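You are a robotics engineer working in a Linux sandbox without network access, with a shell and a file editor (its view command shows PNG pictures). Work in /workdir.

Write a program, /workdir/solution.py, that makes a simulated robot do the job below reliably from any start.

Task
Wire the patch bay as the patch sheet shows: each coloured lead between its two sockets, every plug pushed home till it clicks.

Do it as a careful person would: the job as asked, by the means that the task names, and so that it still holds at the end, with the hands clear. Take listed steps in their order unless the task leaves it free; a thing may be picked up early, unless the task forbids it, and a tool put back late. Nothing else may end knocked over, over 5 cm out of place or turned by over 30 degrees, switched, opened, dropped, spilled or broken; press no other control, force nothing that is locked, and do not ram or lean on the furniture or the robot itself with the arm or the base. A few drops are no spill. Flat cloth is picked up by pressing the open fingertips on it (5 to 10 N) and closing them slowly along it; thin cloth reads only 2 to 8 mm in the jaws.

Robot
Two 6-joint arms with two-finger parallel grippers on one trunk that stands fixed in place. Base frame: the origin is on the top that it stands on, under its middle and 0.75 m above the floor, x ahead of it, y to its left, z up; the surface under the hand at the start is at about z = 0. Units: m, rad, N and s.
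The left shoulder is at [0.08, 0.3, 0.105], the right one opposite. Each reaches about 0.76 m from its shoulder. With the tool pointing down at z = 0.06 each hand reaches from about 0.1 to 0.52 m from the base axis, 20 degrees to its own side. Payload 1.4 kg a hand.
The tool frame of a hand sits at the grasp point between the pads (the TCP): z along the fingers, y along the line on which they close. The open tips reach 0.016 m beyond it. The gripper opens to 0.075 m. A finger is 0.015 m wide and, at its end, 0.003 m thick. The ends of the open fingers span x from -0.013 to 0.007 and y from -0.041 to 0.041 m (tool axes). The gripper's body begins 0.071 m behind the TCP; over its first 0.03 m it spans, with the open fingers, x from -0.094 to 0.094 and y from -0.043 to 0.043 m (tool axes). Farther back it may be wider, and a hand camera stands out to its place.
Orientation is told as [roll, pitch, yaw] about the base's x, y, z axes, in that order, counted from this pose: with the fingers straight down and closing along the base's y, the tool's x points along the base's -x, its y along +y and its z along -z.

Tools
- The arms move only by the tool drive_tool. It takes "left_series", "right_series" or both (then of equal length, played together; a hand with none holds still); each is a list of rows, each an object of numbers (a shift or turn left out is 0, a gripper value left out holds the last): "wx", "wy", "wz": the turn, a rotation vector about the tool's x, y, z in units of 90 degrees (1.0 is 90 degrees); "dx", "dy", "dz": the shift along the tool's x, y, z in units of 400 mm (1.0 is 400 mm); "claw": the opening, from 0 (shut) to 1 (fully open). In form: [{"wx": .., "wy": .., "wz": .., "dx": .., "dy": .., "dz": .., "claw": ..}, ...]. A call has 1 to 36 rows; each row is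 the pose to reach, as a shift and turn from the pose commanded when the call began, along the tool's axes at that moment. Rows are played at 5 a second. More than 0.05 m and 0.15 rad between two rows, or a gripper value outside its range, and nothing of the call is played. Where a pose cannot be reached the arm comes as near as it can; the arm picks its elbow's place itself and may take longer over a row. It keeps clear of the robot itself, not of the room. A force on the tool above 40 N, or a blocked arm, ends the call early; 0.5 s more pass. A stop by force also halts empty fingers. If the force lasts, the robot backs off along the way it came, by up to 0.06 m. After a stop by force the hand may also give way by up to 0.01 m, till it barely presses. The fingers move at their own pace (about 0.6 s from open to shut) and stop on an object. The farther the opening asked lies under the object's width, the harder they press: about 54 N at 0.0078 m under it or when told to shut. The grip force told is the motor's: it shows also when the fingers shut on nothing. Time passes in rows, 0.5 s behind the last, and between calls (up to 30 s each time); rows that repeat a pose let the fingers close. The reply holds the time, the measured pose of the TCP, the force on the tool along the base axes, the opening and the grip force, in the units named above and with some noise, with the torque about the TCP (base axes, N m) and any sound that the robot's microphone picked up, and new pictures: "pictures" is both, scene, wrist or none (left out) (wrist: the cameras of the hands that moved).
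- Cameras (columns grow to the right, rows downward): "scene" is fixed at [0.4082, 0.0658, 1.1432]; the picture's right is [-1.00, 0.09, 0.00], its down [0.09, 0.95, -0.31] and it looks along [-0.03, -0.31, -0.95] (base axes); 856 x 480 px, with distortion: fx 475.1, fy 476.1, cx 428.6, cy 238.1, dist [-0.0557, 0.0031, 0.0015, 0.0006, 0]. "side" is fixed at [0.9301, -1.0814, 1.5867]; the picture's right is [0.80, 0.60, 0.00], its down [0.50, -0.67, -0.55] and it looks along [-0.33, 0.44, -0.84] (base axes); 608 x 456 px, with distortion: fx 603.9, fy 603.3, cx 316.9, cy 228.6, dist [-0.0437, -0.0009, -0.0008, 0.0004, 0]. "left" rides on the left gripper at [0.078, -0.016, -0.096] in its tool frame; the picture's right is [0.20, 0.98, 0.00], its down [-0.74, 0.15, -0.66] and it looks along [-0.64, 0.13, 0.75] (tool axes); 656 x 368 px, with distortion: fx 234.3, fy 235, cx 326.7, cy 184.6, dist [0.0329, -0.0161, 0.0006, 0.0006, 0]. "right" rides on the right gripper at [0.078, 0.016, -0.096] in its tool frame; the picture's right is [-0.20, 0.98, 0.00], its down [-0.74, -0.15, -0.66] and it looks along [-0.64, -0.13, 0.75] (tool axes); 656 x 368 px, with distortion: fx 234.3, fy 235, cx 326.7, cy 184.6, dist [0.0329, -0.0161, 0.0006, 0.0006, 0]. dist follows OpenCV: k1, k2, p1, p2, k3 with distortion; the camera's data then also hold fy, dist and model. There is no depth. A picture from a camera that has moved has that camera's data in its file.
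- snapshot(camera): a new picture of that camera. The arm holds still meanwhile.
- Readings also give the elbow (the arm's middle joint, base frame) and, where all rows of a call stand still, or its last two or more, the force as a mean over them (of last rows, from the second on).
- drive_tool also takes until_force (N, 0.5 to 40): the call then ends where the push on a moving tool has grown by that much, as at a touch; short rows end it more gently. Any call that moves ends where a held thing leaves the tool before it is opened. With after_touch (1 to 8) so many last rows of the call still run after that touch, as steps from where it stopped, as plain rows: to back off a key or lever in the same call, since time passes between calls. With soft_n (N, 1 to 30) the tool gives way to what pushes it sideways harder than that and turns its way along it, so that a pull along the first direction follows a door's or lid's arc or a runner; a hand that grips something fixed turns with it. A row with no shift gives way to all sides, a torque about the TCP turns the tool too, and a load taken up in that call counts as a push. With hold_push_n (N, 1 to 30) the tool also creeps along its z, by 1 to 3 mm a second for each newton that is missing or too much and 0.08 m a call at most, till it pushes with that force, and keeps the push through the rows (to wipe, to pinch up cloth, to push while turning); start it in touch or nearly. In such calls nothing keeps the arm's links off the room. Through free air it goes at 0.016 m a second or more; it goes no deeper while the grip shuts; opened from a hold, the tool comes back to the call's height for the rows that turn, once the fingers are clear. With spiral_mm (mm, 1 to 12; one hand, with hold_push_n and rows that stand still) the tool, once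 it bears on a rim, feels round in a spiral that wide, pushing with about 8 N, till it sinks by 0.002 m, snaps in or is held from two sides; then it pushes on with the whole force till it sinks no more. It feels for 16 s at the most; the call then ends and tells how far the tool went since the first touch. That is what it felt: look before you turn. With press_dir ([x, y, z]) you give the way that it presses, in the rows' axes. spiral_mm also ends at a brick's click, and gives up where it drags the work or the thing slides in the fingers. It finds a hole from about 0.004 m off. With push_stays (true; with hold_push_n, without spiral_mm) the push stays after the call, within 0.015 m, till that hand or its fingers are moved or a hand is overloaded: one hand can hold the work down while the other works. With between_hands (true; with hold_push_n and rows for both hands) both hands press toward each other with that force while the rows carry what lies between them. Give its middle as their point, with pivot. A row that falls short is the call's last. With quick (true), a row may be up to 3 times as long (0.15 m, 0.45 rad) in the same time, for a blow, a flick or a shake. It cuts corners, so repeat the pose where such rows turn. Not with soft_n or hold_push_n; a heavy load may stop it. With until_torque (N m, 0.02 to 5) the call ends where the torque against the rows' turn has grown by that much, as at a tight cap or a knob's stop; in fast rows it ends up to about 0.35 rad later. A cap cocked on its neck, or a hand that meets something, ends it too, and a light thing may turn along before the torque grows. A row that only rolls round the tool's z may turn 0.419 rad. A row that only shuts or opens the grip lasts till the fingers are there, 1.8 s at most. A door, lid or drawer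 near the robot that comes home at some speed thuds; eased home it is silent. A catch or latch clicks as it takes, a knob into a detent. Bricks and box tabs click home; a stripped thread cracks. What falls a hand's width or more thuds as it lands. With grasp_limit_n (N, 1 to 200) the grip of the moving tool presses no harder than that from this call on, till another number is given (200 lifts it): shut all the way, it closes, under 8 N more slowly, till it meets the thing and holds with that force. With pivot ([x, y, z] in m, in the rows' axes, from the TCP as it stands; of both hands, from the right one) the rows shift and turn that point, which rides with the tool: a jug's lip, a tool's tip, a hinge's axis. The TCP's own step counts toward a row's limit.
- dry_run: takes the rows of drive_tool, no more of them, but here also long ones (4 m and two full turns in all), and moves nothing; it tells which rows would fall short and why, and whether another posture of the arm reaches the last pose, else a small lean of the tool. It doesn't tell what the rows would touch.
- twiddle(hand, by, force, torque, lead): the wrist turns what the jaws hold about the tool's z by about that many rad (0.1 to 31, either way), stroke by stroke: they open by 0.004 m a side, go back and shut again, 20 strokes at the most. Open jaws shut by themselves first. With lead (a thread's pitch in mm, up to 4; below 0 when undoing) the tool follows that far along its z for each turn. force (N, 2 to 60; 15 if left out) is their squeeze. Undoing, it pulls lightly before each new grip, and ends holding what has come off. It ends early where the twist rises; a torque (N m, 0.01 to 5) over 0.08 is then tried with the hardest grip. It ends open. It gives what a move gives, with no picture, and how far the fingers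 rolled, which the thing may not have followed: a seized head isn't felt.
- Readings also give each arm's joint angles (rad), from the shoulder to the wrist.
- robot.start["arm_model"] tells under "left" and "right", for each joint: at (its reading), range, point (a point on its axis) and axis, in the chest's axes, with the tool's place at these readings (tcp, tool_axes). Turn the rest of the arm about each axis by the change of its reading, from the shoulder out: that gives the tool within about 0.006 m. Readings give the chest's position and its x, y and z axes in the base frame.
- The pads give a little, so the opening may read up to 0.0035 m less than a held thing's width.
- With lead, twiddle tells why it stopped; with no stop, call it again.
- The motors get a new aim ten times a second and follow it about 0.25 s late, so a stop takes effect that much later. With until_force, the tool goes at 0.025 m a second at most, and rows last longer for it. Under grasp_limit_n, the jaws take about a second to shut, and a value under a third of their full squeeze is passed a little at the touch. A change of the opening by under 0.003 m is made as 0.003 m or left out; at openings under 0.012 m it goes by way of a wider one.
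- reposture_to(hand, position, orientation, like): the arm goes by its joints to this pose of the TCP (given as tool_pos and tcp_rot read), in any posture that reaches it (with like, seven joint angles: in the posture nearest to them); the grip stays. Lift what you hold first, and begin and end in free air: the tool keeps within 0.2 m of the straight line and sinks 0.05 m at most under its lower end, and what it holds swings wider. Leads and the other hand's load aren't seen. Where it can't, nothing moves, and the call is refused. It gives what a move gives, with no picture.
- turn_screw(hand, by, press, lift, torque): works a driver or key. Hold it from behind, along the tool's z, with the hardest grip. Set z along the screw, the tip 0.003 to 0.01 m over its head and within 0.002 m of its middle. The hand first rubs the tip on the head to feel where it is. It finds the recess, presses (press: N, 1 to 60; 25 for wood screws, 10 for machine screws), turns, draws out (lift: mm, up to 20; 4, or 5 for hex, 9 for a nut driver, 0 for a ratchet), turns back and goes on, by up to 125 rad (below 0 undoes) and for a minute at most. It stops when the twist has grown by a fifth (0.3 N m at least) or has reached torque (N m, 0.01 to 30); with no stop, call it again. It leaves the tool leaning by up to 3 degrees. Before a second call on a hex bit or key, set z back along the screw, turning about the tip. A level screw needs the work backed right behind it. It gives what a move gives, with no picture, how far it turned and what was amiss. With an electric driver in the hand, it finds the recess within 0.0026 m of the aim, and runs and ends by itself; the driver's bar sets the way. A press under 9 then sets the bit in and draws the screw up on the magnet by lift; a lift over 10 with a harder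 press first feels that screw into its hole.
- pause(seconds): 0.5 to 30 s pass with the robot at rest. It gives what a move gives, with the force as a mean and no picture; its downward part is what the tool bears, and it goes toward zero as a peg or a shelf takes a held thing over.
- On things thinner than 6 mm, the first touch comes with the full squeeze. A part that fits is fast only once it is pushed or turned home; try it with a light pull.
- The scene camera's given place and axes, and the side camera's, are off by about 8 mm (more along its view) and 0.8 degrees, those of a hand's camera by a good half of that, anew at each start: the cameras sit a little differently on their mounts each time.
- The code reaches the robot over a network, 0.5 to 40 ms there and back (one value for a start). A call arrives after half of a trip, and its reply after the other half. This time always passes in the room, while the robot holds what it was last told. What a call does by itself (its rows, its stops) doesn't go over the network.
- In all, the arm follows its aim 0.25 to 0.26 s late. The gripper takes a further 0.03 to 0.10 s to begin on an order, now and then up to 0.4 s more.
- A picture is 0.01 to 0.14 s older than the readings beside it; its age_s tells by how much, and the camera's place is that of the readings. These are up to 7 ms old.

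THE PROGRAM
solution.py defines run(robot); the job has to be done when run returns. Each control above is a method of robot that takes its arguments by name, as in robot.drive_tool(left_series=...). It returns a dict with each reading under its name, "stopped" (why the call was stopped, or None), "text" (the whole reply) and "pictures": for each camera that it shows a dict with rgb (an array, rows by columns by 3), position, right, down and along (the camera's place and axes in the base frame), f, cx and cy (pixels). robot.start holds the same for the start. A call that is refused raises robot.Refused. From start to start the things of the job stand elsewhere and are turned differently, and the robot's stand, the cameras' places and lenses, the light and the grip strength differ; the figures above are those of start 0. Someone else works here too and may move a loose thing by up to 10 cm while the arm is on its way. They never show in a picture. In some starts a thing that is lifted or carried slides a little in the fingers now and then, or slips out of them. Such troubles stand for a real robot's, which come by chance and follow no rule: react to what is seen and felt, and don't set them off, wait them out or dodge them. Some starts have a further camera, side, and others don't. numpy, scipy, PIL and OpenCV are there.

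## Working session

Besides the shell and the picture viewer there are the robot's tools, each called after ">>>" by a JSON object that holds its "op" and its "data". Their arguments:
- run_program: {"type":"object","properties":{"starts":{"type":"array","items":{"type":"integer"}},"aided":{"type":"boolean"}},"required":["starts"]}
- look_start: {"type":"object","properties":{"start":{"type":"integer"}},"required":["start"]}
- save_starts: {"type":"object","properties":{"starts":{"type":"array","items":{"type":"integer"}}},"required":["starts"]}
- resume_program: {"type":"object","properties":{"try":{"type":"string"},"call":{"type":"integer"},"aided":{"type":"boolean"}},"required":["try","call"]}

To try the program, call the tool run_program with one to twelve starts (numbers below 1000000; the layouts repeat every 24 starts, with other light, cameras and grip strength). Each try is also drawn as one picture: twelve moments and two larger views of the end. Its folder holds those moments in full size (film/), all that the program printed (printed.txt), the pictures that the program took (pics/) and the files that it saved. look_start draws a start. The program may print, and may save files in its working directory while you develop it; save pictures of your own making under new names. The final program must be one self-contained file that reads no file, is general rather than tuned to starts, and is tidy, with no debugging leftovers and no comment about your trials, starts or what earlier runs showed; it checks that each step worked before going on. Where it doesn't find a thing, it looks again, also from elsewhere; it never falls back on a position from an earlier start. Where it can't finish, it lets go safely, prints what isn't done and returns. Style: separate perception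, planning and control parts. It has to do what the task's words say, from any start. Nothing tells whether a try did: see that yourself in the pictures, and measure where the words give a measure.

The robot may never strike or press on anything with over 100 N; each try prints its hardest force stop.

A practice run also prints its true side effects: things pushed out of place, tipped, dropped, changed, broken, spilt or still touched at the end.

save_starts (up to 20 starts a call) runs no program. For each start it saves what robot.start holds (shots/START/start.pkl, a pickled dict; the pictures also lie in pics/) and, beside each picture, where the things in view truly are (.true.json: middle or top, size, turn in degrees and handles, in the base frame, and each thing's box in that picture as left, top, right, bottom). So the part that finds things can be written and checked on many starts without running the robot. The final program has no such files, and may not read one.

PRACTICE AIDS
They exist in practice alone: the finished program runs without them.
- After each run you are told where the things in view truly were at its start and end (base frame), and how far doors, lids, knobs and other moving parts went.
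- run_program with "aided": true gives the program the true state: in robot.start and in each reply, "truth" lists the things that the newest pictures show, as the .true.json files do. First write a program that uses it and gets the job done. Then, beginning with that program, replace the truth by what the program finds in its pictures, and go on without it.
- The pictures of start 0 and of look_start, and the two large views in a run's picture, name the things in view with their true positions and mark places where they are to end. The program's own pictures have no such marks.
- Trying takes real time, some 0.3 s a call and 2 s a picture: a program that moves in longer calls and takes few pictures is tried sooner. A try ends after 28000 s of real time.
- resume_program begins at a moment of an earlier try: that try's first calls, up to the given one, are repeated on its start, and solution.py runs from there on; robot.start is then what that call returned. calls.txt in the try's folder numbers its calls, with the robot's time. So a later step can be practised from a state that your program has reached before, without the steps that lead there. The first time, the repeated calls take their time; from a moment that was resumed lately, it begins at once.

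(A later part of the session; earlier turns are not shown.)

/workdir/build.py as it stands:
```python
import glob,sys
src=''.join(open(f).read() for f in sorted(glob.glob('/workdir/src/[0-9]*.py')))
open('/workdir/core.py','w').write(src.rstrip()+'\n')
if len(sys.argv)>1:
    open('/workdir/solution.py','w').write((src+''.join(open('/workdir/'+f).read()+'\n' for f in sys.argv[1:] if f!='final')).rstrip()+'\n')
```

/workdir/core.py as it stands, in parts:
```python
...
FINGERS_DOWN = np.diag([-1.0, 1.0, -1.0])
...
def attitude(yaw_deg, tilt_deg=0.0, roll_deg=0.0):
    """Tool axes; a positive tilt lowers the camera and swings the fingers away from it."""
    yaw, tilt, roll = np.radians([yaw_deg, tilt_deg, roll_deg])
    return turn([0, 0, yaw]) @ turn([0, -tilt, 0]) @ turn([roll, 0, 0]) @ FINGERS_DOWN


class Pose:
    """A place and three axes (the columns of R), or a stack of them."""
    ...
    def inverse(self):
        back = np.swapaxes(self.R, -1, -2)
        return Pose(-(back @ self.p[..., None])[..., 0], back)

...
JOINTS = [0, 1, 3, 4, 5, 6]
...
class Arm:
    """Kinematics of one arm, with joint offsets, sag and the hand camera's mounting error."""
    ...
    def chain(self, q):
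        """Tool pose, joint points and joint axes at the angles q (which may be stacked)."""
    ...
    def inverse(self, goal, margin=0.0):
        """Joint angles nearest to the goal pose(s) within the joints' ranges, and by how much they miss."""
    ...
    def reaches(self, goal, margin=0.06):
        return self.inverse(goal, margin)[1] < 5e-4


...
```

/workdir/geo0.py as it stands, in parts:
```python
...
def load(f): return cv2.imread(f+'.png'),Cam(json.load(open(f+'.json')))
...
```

View /workdir/v/a.png

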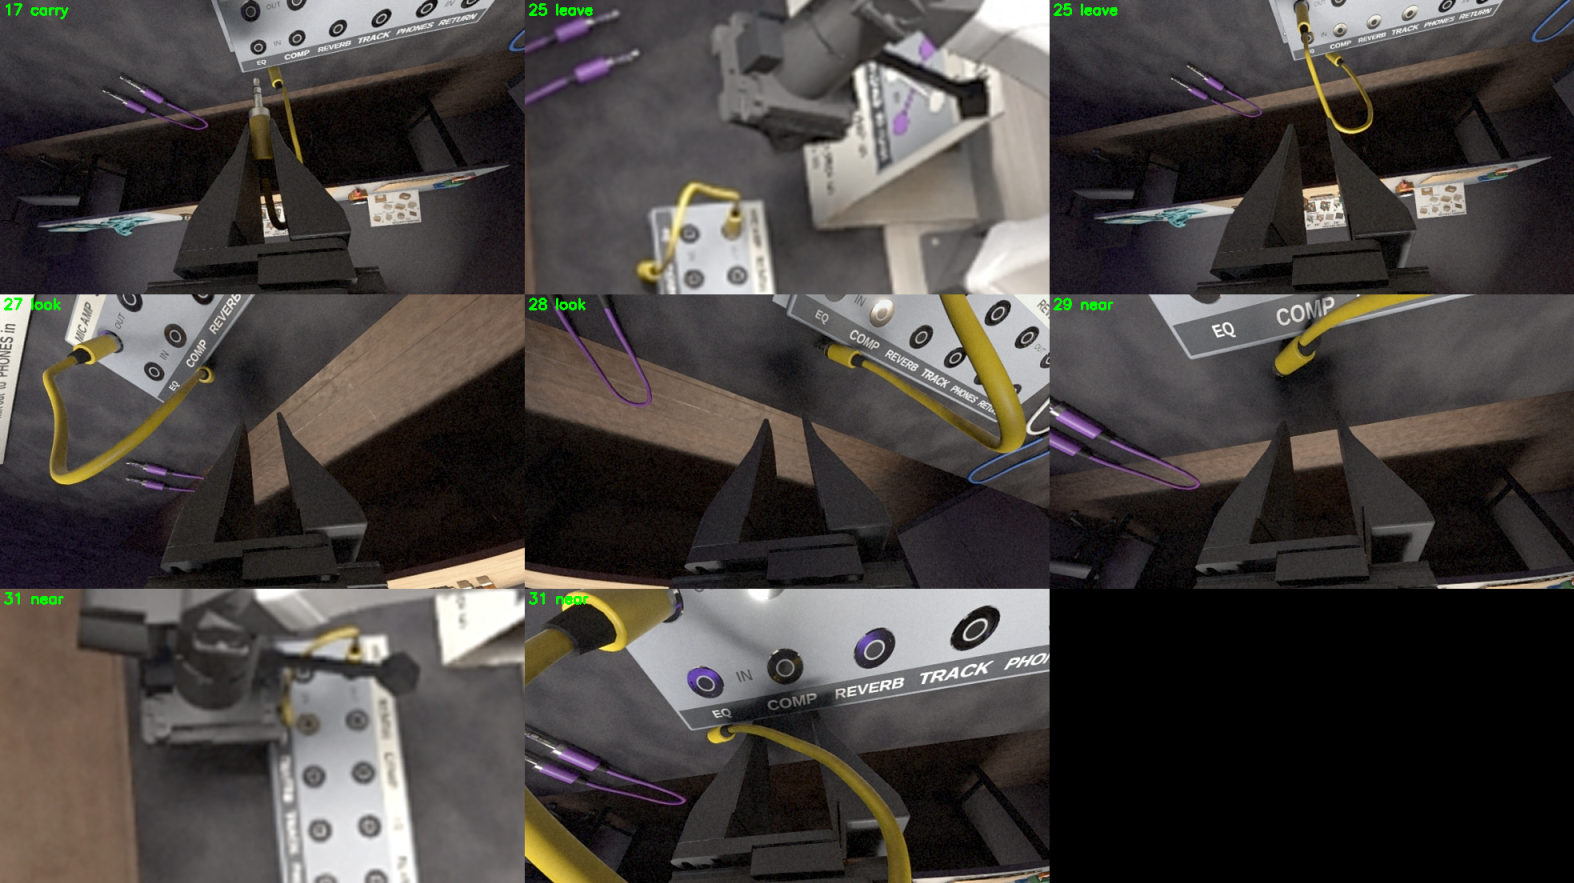

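```bash
cd /workdir; cat > t2.py <<'EOF'
from core import *
import pickle
np.set_printoptions(precision=4,suppress=True,linewidth=160)
st=pickle.load(open('shots/0/start.pkl','rb'));arm=Arm(st,'right')
tilts=np.arange(-40,80,2)
def row(x,y,z,yaws):
    s=''
    for yaw in yaws:
        G=Pose(np.tile([x,y,z],(len(tilts),1)),[attitude(yaw,t) for t in tilts]);ok=arm.reaches(G,0.03)
        s+=f' {yaw}:[{tilts[ok].min() if ok.any() else "-":>3},{tilts[ok].max() if ok.any() else "-":>3}]'
    print(x,y,z,s)
for x in (0.37,0.21):
  for y in (-0.48,-0.40,-0.29,-0.18,-0.10):
    for z in (0.05,0.11): row(x,y,z,(-110,-90,-75,-60,-45,45,60,75,90,110))
for y in (-0.40,-0.31,-0.27,-0.18):
    for z in (0.07,0.11): row(0.268,y,z,(-60,-40,-20,0,20,40,60))
EOF
python3 t2.py
```

```text
0.37 -0.48 0.05  -110:[-40, 66] -90:[-28, 78] -75:[-20, 78] -60:[-16, 78] -45:[-14, 78] 45:[-40, 72] 60:[-40, 52] 75:[-40, 32] 90:[-40,  6] 110:[  -,  -]
0.37 -0.48 0.11  -110:[-30, 64] -90:[-12, 78] -75:[ -8, 78] -60:[ -6, 78] -45:[ -4, 78] 45:[-24, 72] 60:[-40, 44] 75:[-40, 24] 90:[-40,  6] 110:[  -,  -]
0.37 -0.4 0.05  -110:[-40, 48] -90:[-40, 72] -75:[-32, 78] -60:[-24, 78] -45:[-20, 78] 45:[-36, 78] 60:[-40, 66] 75:[-40, 46] 90:[-40, 26] 110:[-40,-12]
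0.37 -0.4 0.11  -110:[-40, 44] -90:[-26, 72] -75:[-16, 78] -60:[-12, 78] -45:[-10, 78] 45:[-20, 78] 60:[-34, 66] 75:[-40, 42] 90:[-40, 26] 110:[-40,-12]
0.37 -0.29 0.05  -110:[-40, 20] -90:[-40, 48] -75:[-40, 64] -60:[-38, 78] -45:[-30, 78] 45:[-28, 78] 60:[-36, 78] 75:[-40, 70] 90:[-40, 52] 110:[-40, 26]
0.37 -0.29 0.11  -110:[-40, 20] -90:[-40, 44] -75:[-34, 64] -60:[-22, 78] -45:[-14, 78] 45:[-14, 78] 60:[-20, 78] 75:[-30, 70] 90:[-40, 50] 110:[-40, 26]
0.37 -0.18 0.05  -110:[-40,-22] -90:[-40, 22] -75:[-40, 44] -60:[-40, 62] -45:[-38, 78] 45:[-20, 78] 60:[-22, 78] 75:[-30, 78] 90:[-40, 78] 110:[-40, 52]
0.37 -0.18 0.11  -110:[-40,-22] -90:[-40, 22] -75:[-40, 38] -60:[-38, 62] -45:[-20, 78] 45:[ -8, 78] 60:[-10, 78] 75:[-14, 78] 90:[-22, 78] 110:[-40, 48]
0.37 -0.1 0.05  -110:[  -,  -] -90:[-40, -2] -75:[-40, 28] -60:[-40, 50] -45:[-40, 68] 45:[-12, 78] 60:[-14, 78] 75:[-18, 78] 90:[-24, 78] 110:[-40, 70]
0.37 -0.1 0.11  -110:[  -,  -] -90:[-40, -2] -75:[-40, 20] -60:[-40, 38] -45:[-24, 68] 45:[ -2, 78] 60:[ -4, 78] 75:[ -6, 78] 90:[ -8, 78] 110:[-24, 70]
0.21 -0.48 0.05  -110:[-40, 72] -90:[-38, 78] -75:[-34, 68] -60:[-32, 64] -45:[-32, 64] 45:[-40, 38] 60:[-40, 22] 75:[-40,  0] 90:[-40,-26] 110:[  -,  -]
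0.21 -0.48 0.11  -110:[-28, 72] -90:[-20, 78] -75:[-18, 78] -60:[-16, 78] -45:[-16, 78] 45:[-40, 38] 60:[-40, 22] 75:[-40,  0] 90:[-40,-26] 110:[  -,  -]
0.21 -0.4 0.05  -110:[-40, 50] -90:[-40, 64] -75:[-40, 74] -60:[-40, 78] -45:[-40, 64] 45:[-40, 48] 60:[-40, 34] 75:[-40, 22] 90:[-40,  6] 110:[-40,-20]
0.21 -0.4 0.11  -110:[-40, 48] -90:[-30, 64] -75:[-24, 74] -60:[-22, 78] -45:[-20, 72] 45:[-40, 46] 60:[-40, 34] 75:[-40, 22] 90:[-40,  6] 110:[-40,-20]
0.21 -0.29 0.05  -110:[-40, 16] -90:[-40, 32] -75:[-40, 42] -60:[-40, 52] -45:[-40, 62] 45:[-40, 66] 60:[-40, 56] 75:[-40, 48] 90:[-40, 38] 110:[-40, 22]
0.21 -0.29 0.11  -110:[-40, 16] -90:[-40, 28] -75:[-40, 38] -60:[-32, 48] -45:[-28, 58] 45:[-26, 62] 60:[-30, 54] 75:[-36, 44] 90:[-40, 32] 110:[-40, 20]
0.21 -0.18 0.05  -110:[-40,-30] -90:[-40, -2] -75:[-40, 16] -60:[-40, 32] -45:[-40, 44] 45:[-38, 64] 60:[-40, 68] 75:[-40, 78] 90:[-40, 70] 110:[-40, 54]
0.21 -0.18 0.11  -110:[-40,-30] -90:[-40, -2] -75:[-40, 16] -60:[-40, 32] -45:[-40, 44] 45:[-20, 70] 60:[-20, 78] 75:[-22, 78] 90:[-28, 70] 110:[-38, 54]
0.21 -0.1 0.05  -110:[  -,  -] -90:[  -,  -] -75:[-40, -6] -60:[-40, 18] -45:[-40, 36] 45:[-30, 64] 60:[-30, 64] 75:[-32, 68] 90:[-34, 78] 110:[-40, 78]
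0.21 -0.1 0.11  -110:[  -,  -] -90:[  -,  -] -75:[-40, -6] -60:[-40, 18] -45:[-40, 36] 45:[-16, 78] 60:[-16, 78] 75:[-16, 78] 90:[-18, 78] 110:[-26, 78]
0.268 -0.4 0.07  -60:[-32, 78] -40:[-28, 70] -20:[-28, 68] 0:[-30, 74] 20:[-36, 78] 40:[-40, 66] 60:[-40, 48]
0.268 -0.4 0.11  -60:[-20, 78] -40:[-18, 78] -20:[-16, 78] 0:[-18, 78] 20:[-22, 78] 40:[-32, 66] 60:[-40, 48]
0.268 -0.31 0.07  -60:[-40, 70] -40:[-36, 78] -20:[-32, 70] 0:[-30, 68] 20:[-32, 74] 40:[-38, 78] 60:[-40, 66]
0.268 -0.31 0.11  -60:[-28, 70] -40:[-22, 78] -20:[-20, 78] 0:[-18, 74] 20:[-20, 78] 40:[-24, 78] 60:[-32, 66]
0.268 -0.27 0.07  -60:[-40, 60] -40:[-40, 78] -20:[-32, 76] 0:[-30, 70] 20:[-30, 70] 40:[-34, 78] 60:[-40, 76]
0.268 -0.27 0.11  -60:[-36, 60] -40:[-26, 78] -20:[-20, 78] 0:[-18, 76] 20:[-18, 78] 40:[-20, 78] 60:[-26, 76]
0.268 -0.18 0.07  -60:[-40, 44] -40:[-40, 64] -20:[-36, 78] 0:[-30, 76] 20:[-26, 70] 40:[-26, 70] 60:[-30, 76]
0.268 -0.18 0.11  -60:[-40, 44] -40:[-34, 64] -20:[-24, 78] 0:[-18, 78] 20:[-16, 78] 40:[-16, 78] 60:[-18, 78]
```

```bash
cd /workdir; cat > t3.py <<'EOF'
from core import *
import pickle
np.set_printoptions(precision=3,suppress=True,linewidth=160)
for run,idx in (('009_start0',(25,27,32,33,34,35,36,37,38)),('012_start0',(21,22)),('010_start0',(46,48,49,50,51,52,53,54,55))):
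    L=pickle.load(open(f'runs/{run}/log.pkl','rb'));arm=Arm(L[0],'right')
    for k in idx:
        r=L[k];q=np.array(r['right_joint angles'])[JOINTS];qc,_=arm.inverse(Pose(*r['cmd']))
        rd=Pose(r['right_tool_pos'],Rotation.from_euler('xyz',r['right_tcp_rot']).as_matrix()@FINGERS_DOWN);qr,_=arm.inverse(rd)
        tool,P,A=arm.chain(q);F=np.array(r['right_force']);T=np.array(r['right_wrist_torque'])
        tau=np.cross(A,tool.p-P)@F+A@T
        print(run,k,'dq',np.degrees(qr-qc).round(2),'tau',tau.round(2),'k',(tau/(qr-qc)).round(0))
EOF
python3 t3.py
```

```text
009_start0 25 dq [ 0.08 -0.62 -1.6   1.9   0.01  0.16] tau [ 0.33 -2.57 -2.95 -0.08 -0.27  0.13] k [  229.   236.   106.    -2. -1509.    48.]
009_start0 27 dq [ 0.13 -0.89 -1.35  1.63 -0.07  0.11] tau [ 0.2  -2.04 -2.39 -0.11 -0.16  0.04] k [ 85. 132. 101.  -4. 144.  19.]
009_start0 32 dq [ 0.29 -0.66 -1.67  2.74 -0.08  0.2 ] tau [-0.11 -1.77 -2.07 -0.06  0.02 -0.01] k [-22. 154.  71.  -1. -15.  -2.]
009_start0 33 dq [ 0.16 -1.57 -1.86  3.23 -0.09  0.22] tau [ 0.36 -2.57 -2.63  0.27 -0.25  0.08] k [131.  94.  81.   5. 164.  20.]
009_start0 34 dq [ 0.13 -1.95 -2.    3.47 -0.12  0.32] tau [ 0.16 -2.64 -2.61  0.48 -0.11  0.03] k [74. 78. 74.  8. 50.  6.]
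009_start0 35 dq [ 0.08 -2.08 -1.71  3.21 -0.19  0.23] tau [-0.03 -2.99 -2.83  0.48  0.    0.  ] k [-20.  82.  95.   9.  -0.   0.]
009_start0 36 dq [ 0.04 -2.38 -2.81  4.62 -0.22  0.19] tau [ 0.03 -4.09 -3.96  0.59 -0.03  0.01] k [53. 98. 81.  7.  8.  3.]
009_start0 37 dq [ 0.09 -2.99 -3.34  5.49 -0.29  0.2 ] tau [ 0.04 -4.76 -4.72  0.57 -0.07  0.07] k [28. 91. 81.  6. 14. 21.]
009_start0 38 dq [-0.03 -3.3  -3.7   6.04 -0.33  0.25] tau [ 0.33 -5.06 -4.91  0.72 -0.26  0.08] k [-563.   88.   76.    7.   45.   18.]
012_start0 21 dq [-0.05 -1.56 -2.24  2.98  0.35  0.09] tau [-0.13 -2.65 -3.16  0.24 -0.06  0.08] k [141.  98.  81.   5. -10.  54.]
012_start0 22 dq [-0.02 -1.19 -2.08  2.7   0.33  0.26] tau [-0.07 -2.61 -2.97  0.29 -0.12  0.09] k [231. 126.  82.   6. -20.  19.]
010_start0 46 dq [-2.17 -2.02 -1.53  1.43  1.74  0.86] tau [-2.78 -2.59 -2.12  0.37  0.32  0.12] k [73. 73. 79. 15. 11.  8.]
010_start0 48 dq [-1.42  0.59 -0.07  2.05  5.33 -0.25] tau [ 0.74  2.01  2.56 -0.06  1.08 -0.19] k [  -30.   197. -2012.    -2.    12.    44.]
010_start0 49 dq [ 1.45  1.9   1.2   9.41  1.95 -3.75] tau [ 2.98  2.66  4.47  1.26  0.15 -0.76] k [118.  80. 214.   8.   4.  12.]
010_start0 50 dq [ 3.05  1.35  3.82 16.25  3.56 -3.35] tau [ 6.32  3.47  9.65  3.2   0.44 -0.61] k [119. 147. 145.  11.   7.  10.]
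010_start0 51 dq [ 2.04  0.87  2.76 17.49  1.7  -3.37] tau [ 4.99  2.52  7.14  2.89  0.14 -0.53] k [140. 166. 148.   9.   5.   9.]
010_start0 52 dq [ 1.72  0.82  1.72 17.16  1.28 -3.48] tau [ 4.58  1.96  5.83  2.45  0.04 -0.52] k [152. 138. 194.   8.   2.   9.]
010_start0 53 dq [ 1.37  0.39  1.44 15.74  0.57 -3.26] tau [ 4.19  1.8   5.34  2.13  0.04 -0.55] k [176. 262. 213.   8.   4.  10.]
010_start0 54 dq [ 1.24 -0.03  0.83 14.67  0.57 -3.3 ] tau [ 3.82  1.48  4.51  1.82 -0.15 -0.49] k [  176. -2503.   312.     7.   -15.     8.]
010_start0 55 dq [ 0.83 -0.47  0.45 13.66 -0.17 -3.36] tau [ 3.55  1.13  3.85  1.59 -0.29 -0.5 ] k [ 246. -138.  493.    7.   96.    9.]
```

```bash
cd /workdir && ls && ls runs && wc -l src/*.py dev.py e10.py build.py && cat src/10_geometry.py
```

```text
bay0.py
build.py
cal.pkl
cal1.py
cal2.py
core.py
dev.py
e1.py
e10.py
e2.py
e3.py
e4.py
e5.py
e6.py
e7.py
e8.py
e9.py
geo0.py
kin0.py
lib0.py
m1.py
m2.py
mont.py
pics
runs
shots
solution.py
src
start0
t1.py
t2.py
t3.py
v
vw.py
vz.py
003_start0
004_start0
004_start13
004_start6
005_start0
006_start15
007_start0
008_start0
009_start0
010_start0
011_start0
012_start0
  153 src/10_geometry.py
   87 src/20_bay.py
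  112 src/50_arm.py
   97 src/70_hand.py
   81 dev.py
   60 e10.py
    5 build.py
  595 total
"""Wire the patch bay as the patch sheet shows.

Parts: geometry, perception (bay, sheet, plugs), arm model, planning, control, the job.
Units are metres and radians unless a name says otherwise.
"""
import cv2
import numpy as np
from scipy.optimize import least_squares
from scipy.spatial.transform import Rotation

# =============================================================================
# Geometry
# =============================================================================

UP = np.array([0.0, 0.0, 1.0])
FINGERS_DOWN = np.diag([-1.0, 1.0, -1.0])


def norm(v):
    return np.linalg.norm(v, axis=-1)


def unit(v):
    v = np.asarray(v, float)
    return v / np.maximum(norm(v), 1e-9)[..., None]


def ramp(x, low, high):
    """0 at low, 1 at high, linear in between."""
    return np.clip((x - low) / (high - low), 0.0, 1.0)


def turn(rotvec):
    rotvec = np.asarray(rotvec, float)
    return Rotation.from_rotvec(rotvec.reshape(-1, 3)).as_matrix().reshape(rotvec.shape + (3,))


def rotvec_of(R):
    return Rotation.from_matrix(R.reshape(-1, 3, 3)).as_rotvec().reshape(R.shape[:-1])


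def attitude(yaw_deg, tilt_deg=0.0, roll_deg=0.0):
    """Tool axes; a positive tilt lowers the camera and swings the fingers away from it."""
    yaw, tilt, roll = np.radians([yaw_deg, tilt_deg, roll_deg])
    return turn([0, 0, yaw]) @ turn([0, -tilt, 0]) @ turn([roll, 0, 0]) @ FINGERS_DOWN


class Pose:
    """A place and three axes (the columns of R), or a stack of them."""

    def __init__(self, p, R=None):
        self.p = np.asarray(p, float)
        self.R = np.eye(3) if R is None else np.asarray(R, float)

    @staticmethod
    def stack(poses):
        return Pose([pose.p for pose in poses], [pose.R for pose in poses])

    @staticmethod
    def placing(own_point, at, R):
        """The pose with axes R that brings its own point to the place at."""
        return Pose(at - R @ own_point, R)

    def __getitem__(self, index):
        return Pose(self.p[index], self.R[index])

    def __matmul__(self, other):
        return Pose(self.p + (self.R @ other.p[..., None])[..., 0], self.R @ other.R)

    def inverse(self):
        back = np.swapaxes(self.R, -1, -2)
        return Pose(-(back @ self.p[..., None])[..., 0], back)

    def to_world(self, points):
        origin = self.p[..., None, :] if self.p.ndim > 1 else self.p
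        return np.asarray(points, float) @ np.swapaxes(self.R, -1, -2) + origin

    def to_own(self, points):
        return (np.asarray(points, float) - self.p) @ self.R

    def shifted(self, step):
        return Pose(self.p + step, self.R)

    def nudged(self, step):
        """Shifted by step[:3] and turned by step[3:], both along the outer axes."""
        return Pose(self.p + step[:3], turn(step[3:]) @ self.R)

    def gap_to(self, other):
        """Distance and angle to another pose."""
        return norm(other.p - self.p), norm(rotvec_of(np.swapaxes(self.R, -1, -2) @ other.R))


class View:
    """A picture with its lens and the pose of its camera."""

    def __init__(self, picture):
        self.rgb = np.asarray(picture["rgb"])
        u, _, vt = np.linalg.svd(np.column_stack([picture[k] for k in ("right", "down", "along")]))
        self.pose = Pose(picture["position"], u @ vt)
        self.focal = np.array([picture["f"], picture.get("fy", picture["f"])], float)
        self.middle = np.array([picture["cx"], picture["cy"]], float)
        self.dist = np.asarray(picture.get("dist", np.zeros(5)), float)
        self.open = np.ones(self.rgb.shape[:2], np.float32)
        self.logs = np.log(self.rgb.astype(np.float32) + 6)
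        self.grey = np.log(self.rgb.mean(axis=2, dtype=np.float32) + 12)

    def project(self, points, pose=None):
        """Pixels of the points; far outside the picture for points that the lens can't see."""
        own = (pose or self.pose).to_own(points)
        depth = np.maximum(own[..., 2], 1e-4)
        x, y = own[..., 0] / depth, own[..., 1] / depth
        r2 = np.minimum(x * x + y * y, 3.5)
        k1, k2, p1, p2, k3 = self.dist
        gain = 1 + r2 * (k1 + r2 * (k2 + r2 * k3))
        bent = np.stack([x * gain + 2 * p1 * np.clip(x * y, -2, 2) + p2 * (r2 + 2 * np.minimum(x * x, r2)),
                         y * gain + 2 * p2 * np.clip(x * y, -2, 2) + p1 * (r2 + 2 * np.minimum(y * y, r2))], -1)
        return np.clip(bent * self.focal + self.middle, -2e4, 2e4)

    def rays(self, pixels):
        lens = np.array([[self.focal[0], 0, self.middle[0]], [0, self.focal[1], self.middle[1]], [0, 0, 1]])
        flat = cv2.undistortPoints(np.asarray(pixels, float).reshape(-1, 1, 2), lens, self.dist).reshape(-1, 2)
        return unit(np.column_stack([flat, np.ones(len(flat))]) @ self.pose.R.T)

    def sample(self, image, points):
        """Values of an image of this view where the points are seen."""
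        return sample_image(image, self.project(points))


def sample_image(image, pixels):
    """Interpolated values at the pixels; 0 outside the image."""
    flat = pixels.reshape(-1, 2).astype(np.float32)
    padded = np.vstack([flat, np.zeros((-len(flat) % 512, 2), np.float32)]).reshape(-1, 512, 2)
    values = cv2.remap(image, padded, None, cv2.INTER_LINEAR, borderMode=cv2.BORDER_CONSTANT)
    return values.reshape((-1,) + image.shape[2:])[:len(flat)].reshape(pixels.shape[:-1] + image.shape[2:])


def plane_grid(half_x, half_y, cell):
    """Points of a grid in the plane z = 0: rows along x, columns along y."""
    nx, ny = round(half_x / cell), round(half_y / cell)
    x, y = np.meshgrid(np.arange(-nx, nx + 1) * cell, np.arange(-ny, ny + 1) * cell, indexing="ij")
    return np.stack([x, y, np.zeros_like(x)], -1)


def peak_of(scores):
    """Height of the highest peak, and its offset in cells from the middle of the scores."""
    i, j = np.unravel_index(np.argmax(scores), scores.shape)
    place = np.array([i, j], float)
    if 0 < i < scores.shape[0] - 1 and 0 < j < scores.shape[1] - 1:
        for axis, (before, at, after) in enumerate((scores[i - 1:i + 2, j], scores[i, j - 1:j + 2])):
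            place[axis] += 0.5 * (before - after) / min(before + after - 2 * at, -1e-9)
    return float(scores[i, j]), place - (np.array(scores.shape) - 1) / 2
```

```bash
cd /workdir && cat src/50_arm.py src/70_hand.py
```

```text
# =============================================================================
# Arm model: kinematics, and what the joint readings are off by
# =============================================================================

JOINTS = [0, 1, 3, 4, 5, 6]
PAD = np.array([-0.002, 0.0, 0.010])
CAMERA = np.array([0.078, 0.016, -0.096])


class Arm:
    """Kinematics of one arm, with joint offsets, sag and the hand camera's mounting error."""

    LINK_MASSES = (1.0, 1.0, 0.5, 0.9)
    SAG_PER_NM = np.radians([0.0, 0.05, 0.05, 0.9, 0.9, 0.0])

    def __init__(self, start, side):
        model = start["arm_model"][side]
        chest = Pose(start["chest position"], np.transpose(start["chest axes"]))
        self.rest = np.array(model["at"])[JOINTS]
        self.low, self.high = np.array(model["range"])[JOINTS].T
        self.points = chest.to_world(np.array(model["point"])[JOINTS])
        self.axes = unit(np.array(model["axis"])[JOINTS]) @ chest.R.T
        u, _, vt = np.linalg.svd(np.transpose(model["tool_axes"]))
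        self.tool = chest @ Pose(model["tcp"], u @ vt)
        self.offsets = np.zeros(6)
        self.mount = np.zeros(6)

    def chain(self, q):
        """Tool pose, joint points and joint axes at the angles q (which may be stacked)."""
        link = Pose(np.zeros(q.shape[:-1] + (3,)), np.broadcast_to(np.eye(3), q.shape[:-1] + (3, 3)))
        turns = turn(self.axes * (q - self.rest)[..., None])
        points, axes = [], []
        for i, point in enumerate(self.points):
            points.append(link.p + link.R @ point)
            axes.append(link.R @ self.axes[i])
            link = link @ Pose(point - turns[..., i, :, :] @ point, turns[..., i, :, :])
        return link @ self.tool, np.stack(points, -2), np.stack(axes, -2)

    def forward(self, q):
        return self.chain(q)[0]

    def inverse(self, goal, margin=0.0):
        """Joint angles nearest to the goal pose(s) within the joints' ranges, and by how much they miss."""
        away = goal.p - self.points[0]
        q = np.zeros(goal.p.shape[:-1] + (6,)) + [0.0, 0.5, 1.3, 1.1, np.pi / 2, 0.0]
        q[..., 0] = np.arctan2(away[..., 1], away[..., 0]) * self.axes[0, 2]
        low, high = self.low + margin, self.high - margin
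        for _ in range(25):
            tool, points, axes = self.chain(q)
            miss = np.concatenate([goal.p - tool.p, 0.1 * rotvec_of(goal.R @ np.swapaxes(tool.R, -1, -2))], -1)
            effect = np.concatenate([np.cross(axes, tool.p[..., None, :] - points), 0.1 * axes], -1)
            pull = (effect @ miss[..., None])[..., 0]
            effect = effect * ~(((q <= low) & (pull < 0)) | ((q >= high) & (pull > 0)))[..., None]
            step = np.linalg.solve(effect @ np.swapaxes(effect, -1, -2) + 1e-4 * np.eye(6), effect @ miss[..., None])[..., 0]
            q = np.clip(q + step / np.maximum(1, 2.5 * np.abs(step).max(axis=-1, keepdims=True)), low, high)
            if np.abs(step).max() < 1e-4:
                break
        return q, norm(miss)

    def sag(self, q):
        """How far the weight of the links bends each joint."""
        tool, points, axes = self.chain(q)
        joint = np.moveaxis(points, -2, 0)
        centres = ((joint[1] + joint[2]) / 2, (joint[2] + joint[3]) / 2, joint[4], joint[5] + 0.03 * tool.R[..., 2])
        torque = 0.0
        for centre, mass, carriers in zip(centres, self.LINK_MASSES, (2, 3, 4, 6)):
            moment = np.cross(centre[..., None, :] - points, -9.8 * mass * UP)
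            torque = torque + np.sum(axes * moment, axis=-1) * (np.arange(6) < carriers)
        return torque * self.SAG_PER_NM

    def correction(self, q):
        """The motion that takes the hand from where it is read to where it truly is."""
        return self.forward(q + self.offsets + self.sag(q)) @ self.forward(q).inverse()

    def true_camera(self, q, told):
        return self.correction(q) @ told @ Pose(self.mount[:3], turn(self.mount[3:]))

    def reading_for(self, goal):
        """The pose(s) to command for the true goal, or for the nearest that the joints allow."""
        q, _ = self.inverse(goal)
        q = q - self.offsets - self.sag(q)
        cramped = ((q < self.low + 0.02) | (q > self.high - 0.02)).any(axis=-1)
        if cramped.any():
            q = np.where(cramped[..., None], self.inverse(self.forward(q), 0.02)[0], q)
        return self.forward(q)

    def reaches(self, goal, margin=0.06):
        return self.inverse(goal, margin)[1] < 5e-4


def calibrate(arm, bay, sightings):
    """Fit the arm's offsets, the camera's mount and the bay's pose to sightings of the sockets.

    A sighting is (joint angles, camera pose as told, view, socket numbers, pixels).
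    Gives the bay's pose and the typical error in pixels.
    """
    spread = np.array([0.008, 0.012, 0.015, 0.025, 0.02, 0.03] + [0.004] * 3 + [0.008] * 3 + [0.02, 0.02, 0.05])
    angles = np.array([sighting[0] for sighting in sightings])
    told = Pose.stack([sighting[1] for sighting in sightings])

    def errors(x):
        x = x * spread
        arm.offsets, arm.mount = x[:6], x[6:12]
        pose = bay.nudged(np.array([x[12], x[13], 0, 0, 0, x[14]]))
        cameras = arm.true_camera(angles, told)
        return pose, np.concatenate([view.project(pose.to_world(SOCKETS[numbers]), cameras[i]) - pixels
                                     for i, (_, _, view, numbers, pixels) in enumerate(sightings)])
    fit = least_squares(lambda x: np.append(errors(x)[1] / 1.0, x), np.zeros(len(spread)), loss="soft_l1", f_scale=2.0)
    pose, left = errors(fit.x)
    return pose, float(np.median(norm(left)))


# =============================================================================
# Control: one hand
# =============================================================================

class Trouble(Exception):
    """A step did not work out."""


def interpolate(start, goals, step, angle_step):
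    """Poses that lead from the start through the goals in steps no longer than given."""
    poses = []
    for goal in goals:
        distance, angle = start.gap_to(goal)
        count = max(1, int(np.ceil(max(distance / step, angle / angle_step))))
        swing = rotvec_of(start.R.T @ goal.R)
        poses += [Pose(start.p + part * (goal.p - start.p), start.R @ turn(part * swing))
                  for part in np.arange(1, count + 1) / count]
        start = goal
    return poses


class Hand:
    """Drives one arm. Goals are true poses of the tool; the arm model turns them into commands."""

    MOST_ROWS = 36

    def __init__(self, robot, side):
        self.robot, self.side = robot, side
        self.arm = Arm(robot.start, side)
        self.reply = robot.start
        self.command = self.reading

    def read(self, name):
        return self.reply[f"{self.side}_{name}"]

    @property
    def angles(self):
        return np.array(self.read("joint angles"))[JOINTS]

    @property
    def reading(self):
        return Pose(self.read("tool_pos"), Rotation.from_euler("xyz", self.read("tcp_rot")).as_matrix() @ FINGERS_DOWN)

    @property
    def pose(self):
        """Where the tool truly is."""
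        return self.arm.correction(self.angles) @ self.reading

    @property
    def aim(self):
        """Where the tool would truly come to rest in free air."""
        return self.arm.correction(self.angles) @ self.command

    @property
    def width(self):
        return self.read("width")

    def move(self, *goals, step=0.04, angle_step=0.13, rest=0, claw=None, **options):
        """Go through the goals, then rest for some rows. Tells whether no stop came between."""
        path = interpolate(self.aim, goals, step, angle_step) if goals else []
        readings = list(self.arm.reading_for(Pose.stack(path))) if path else []
        readings = interpolate(self.command, readings, 0.048, 0.145) if path else [self.command]
        readings += readings[-1:] * rest
        pictures = options.pop("pictures", "none")
        while readings:
            part, readings = readings[:self.MOST_ROWS], readings[self.MOST_ROWS:]
            if not self.play(part, claw, pictures="none" if readings else pictures, **options):
                return False
        return True

    def play(self, readings, claw, **options):
        rows = []
        for reading in readings:
            own = self.command.inverse() @ reading
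            values = np.concatenate([own.p / 0.4, rotvec_of(own.R) / (np.pi / 2)])
            rows.append(dict(zip(("dx", "dy", "dz", "wx", "wy", "wz"), values.tolist())))
            if claw is not None:
                rows[-1]["claw"] = float(claw)
        self.reply = self.robot.drive_tool(**{f"{self.side}_series": rows}, **options)
        whole = not self.reply["stopped"] and "out of reach" not in self.reply["text"]
        if whole:
            self.command = readings[-1]
        else:
            line = Pose.stack(interpolate(self.command, readings, 0.0003, 0.01))
            distance, angle = line.gap_to(self.reading)
            self.command = line[np.argmin(distance + 0.05 * angle)]
        return whole

    def view(self):
        """The hand camera's picture of the last move, with the camera's true pose."""
        view = View(self.reply["pictures"][self.side])
        view.told, view.angles = view.pose, self.angles
        view.pose = self.arm.true_camera(view.angles, view.told)
        view.tool = self.pose
        return view
```

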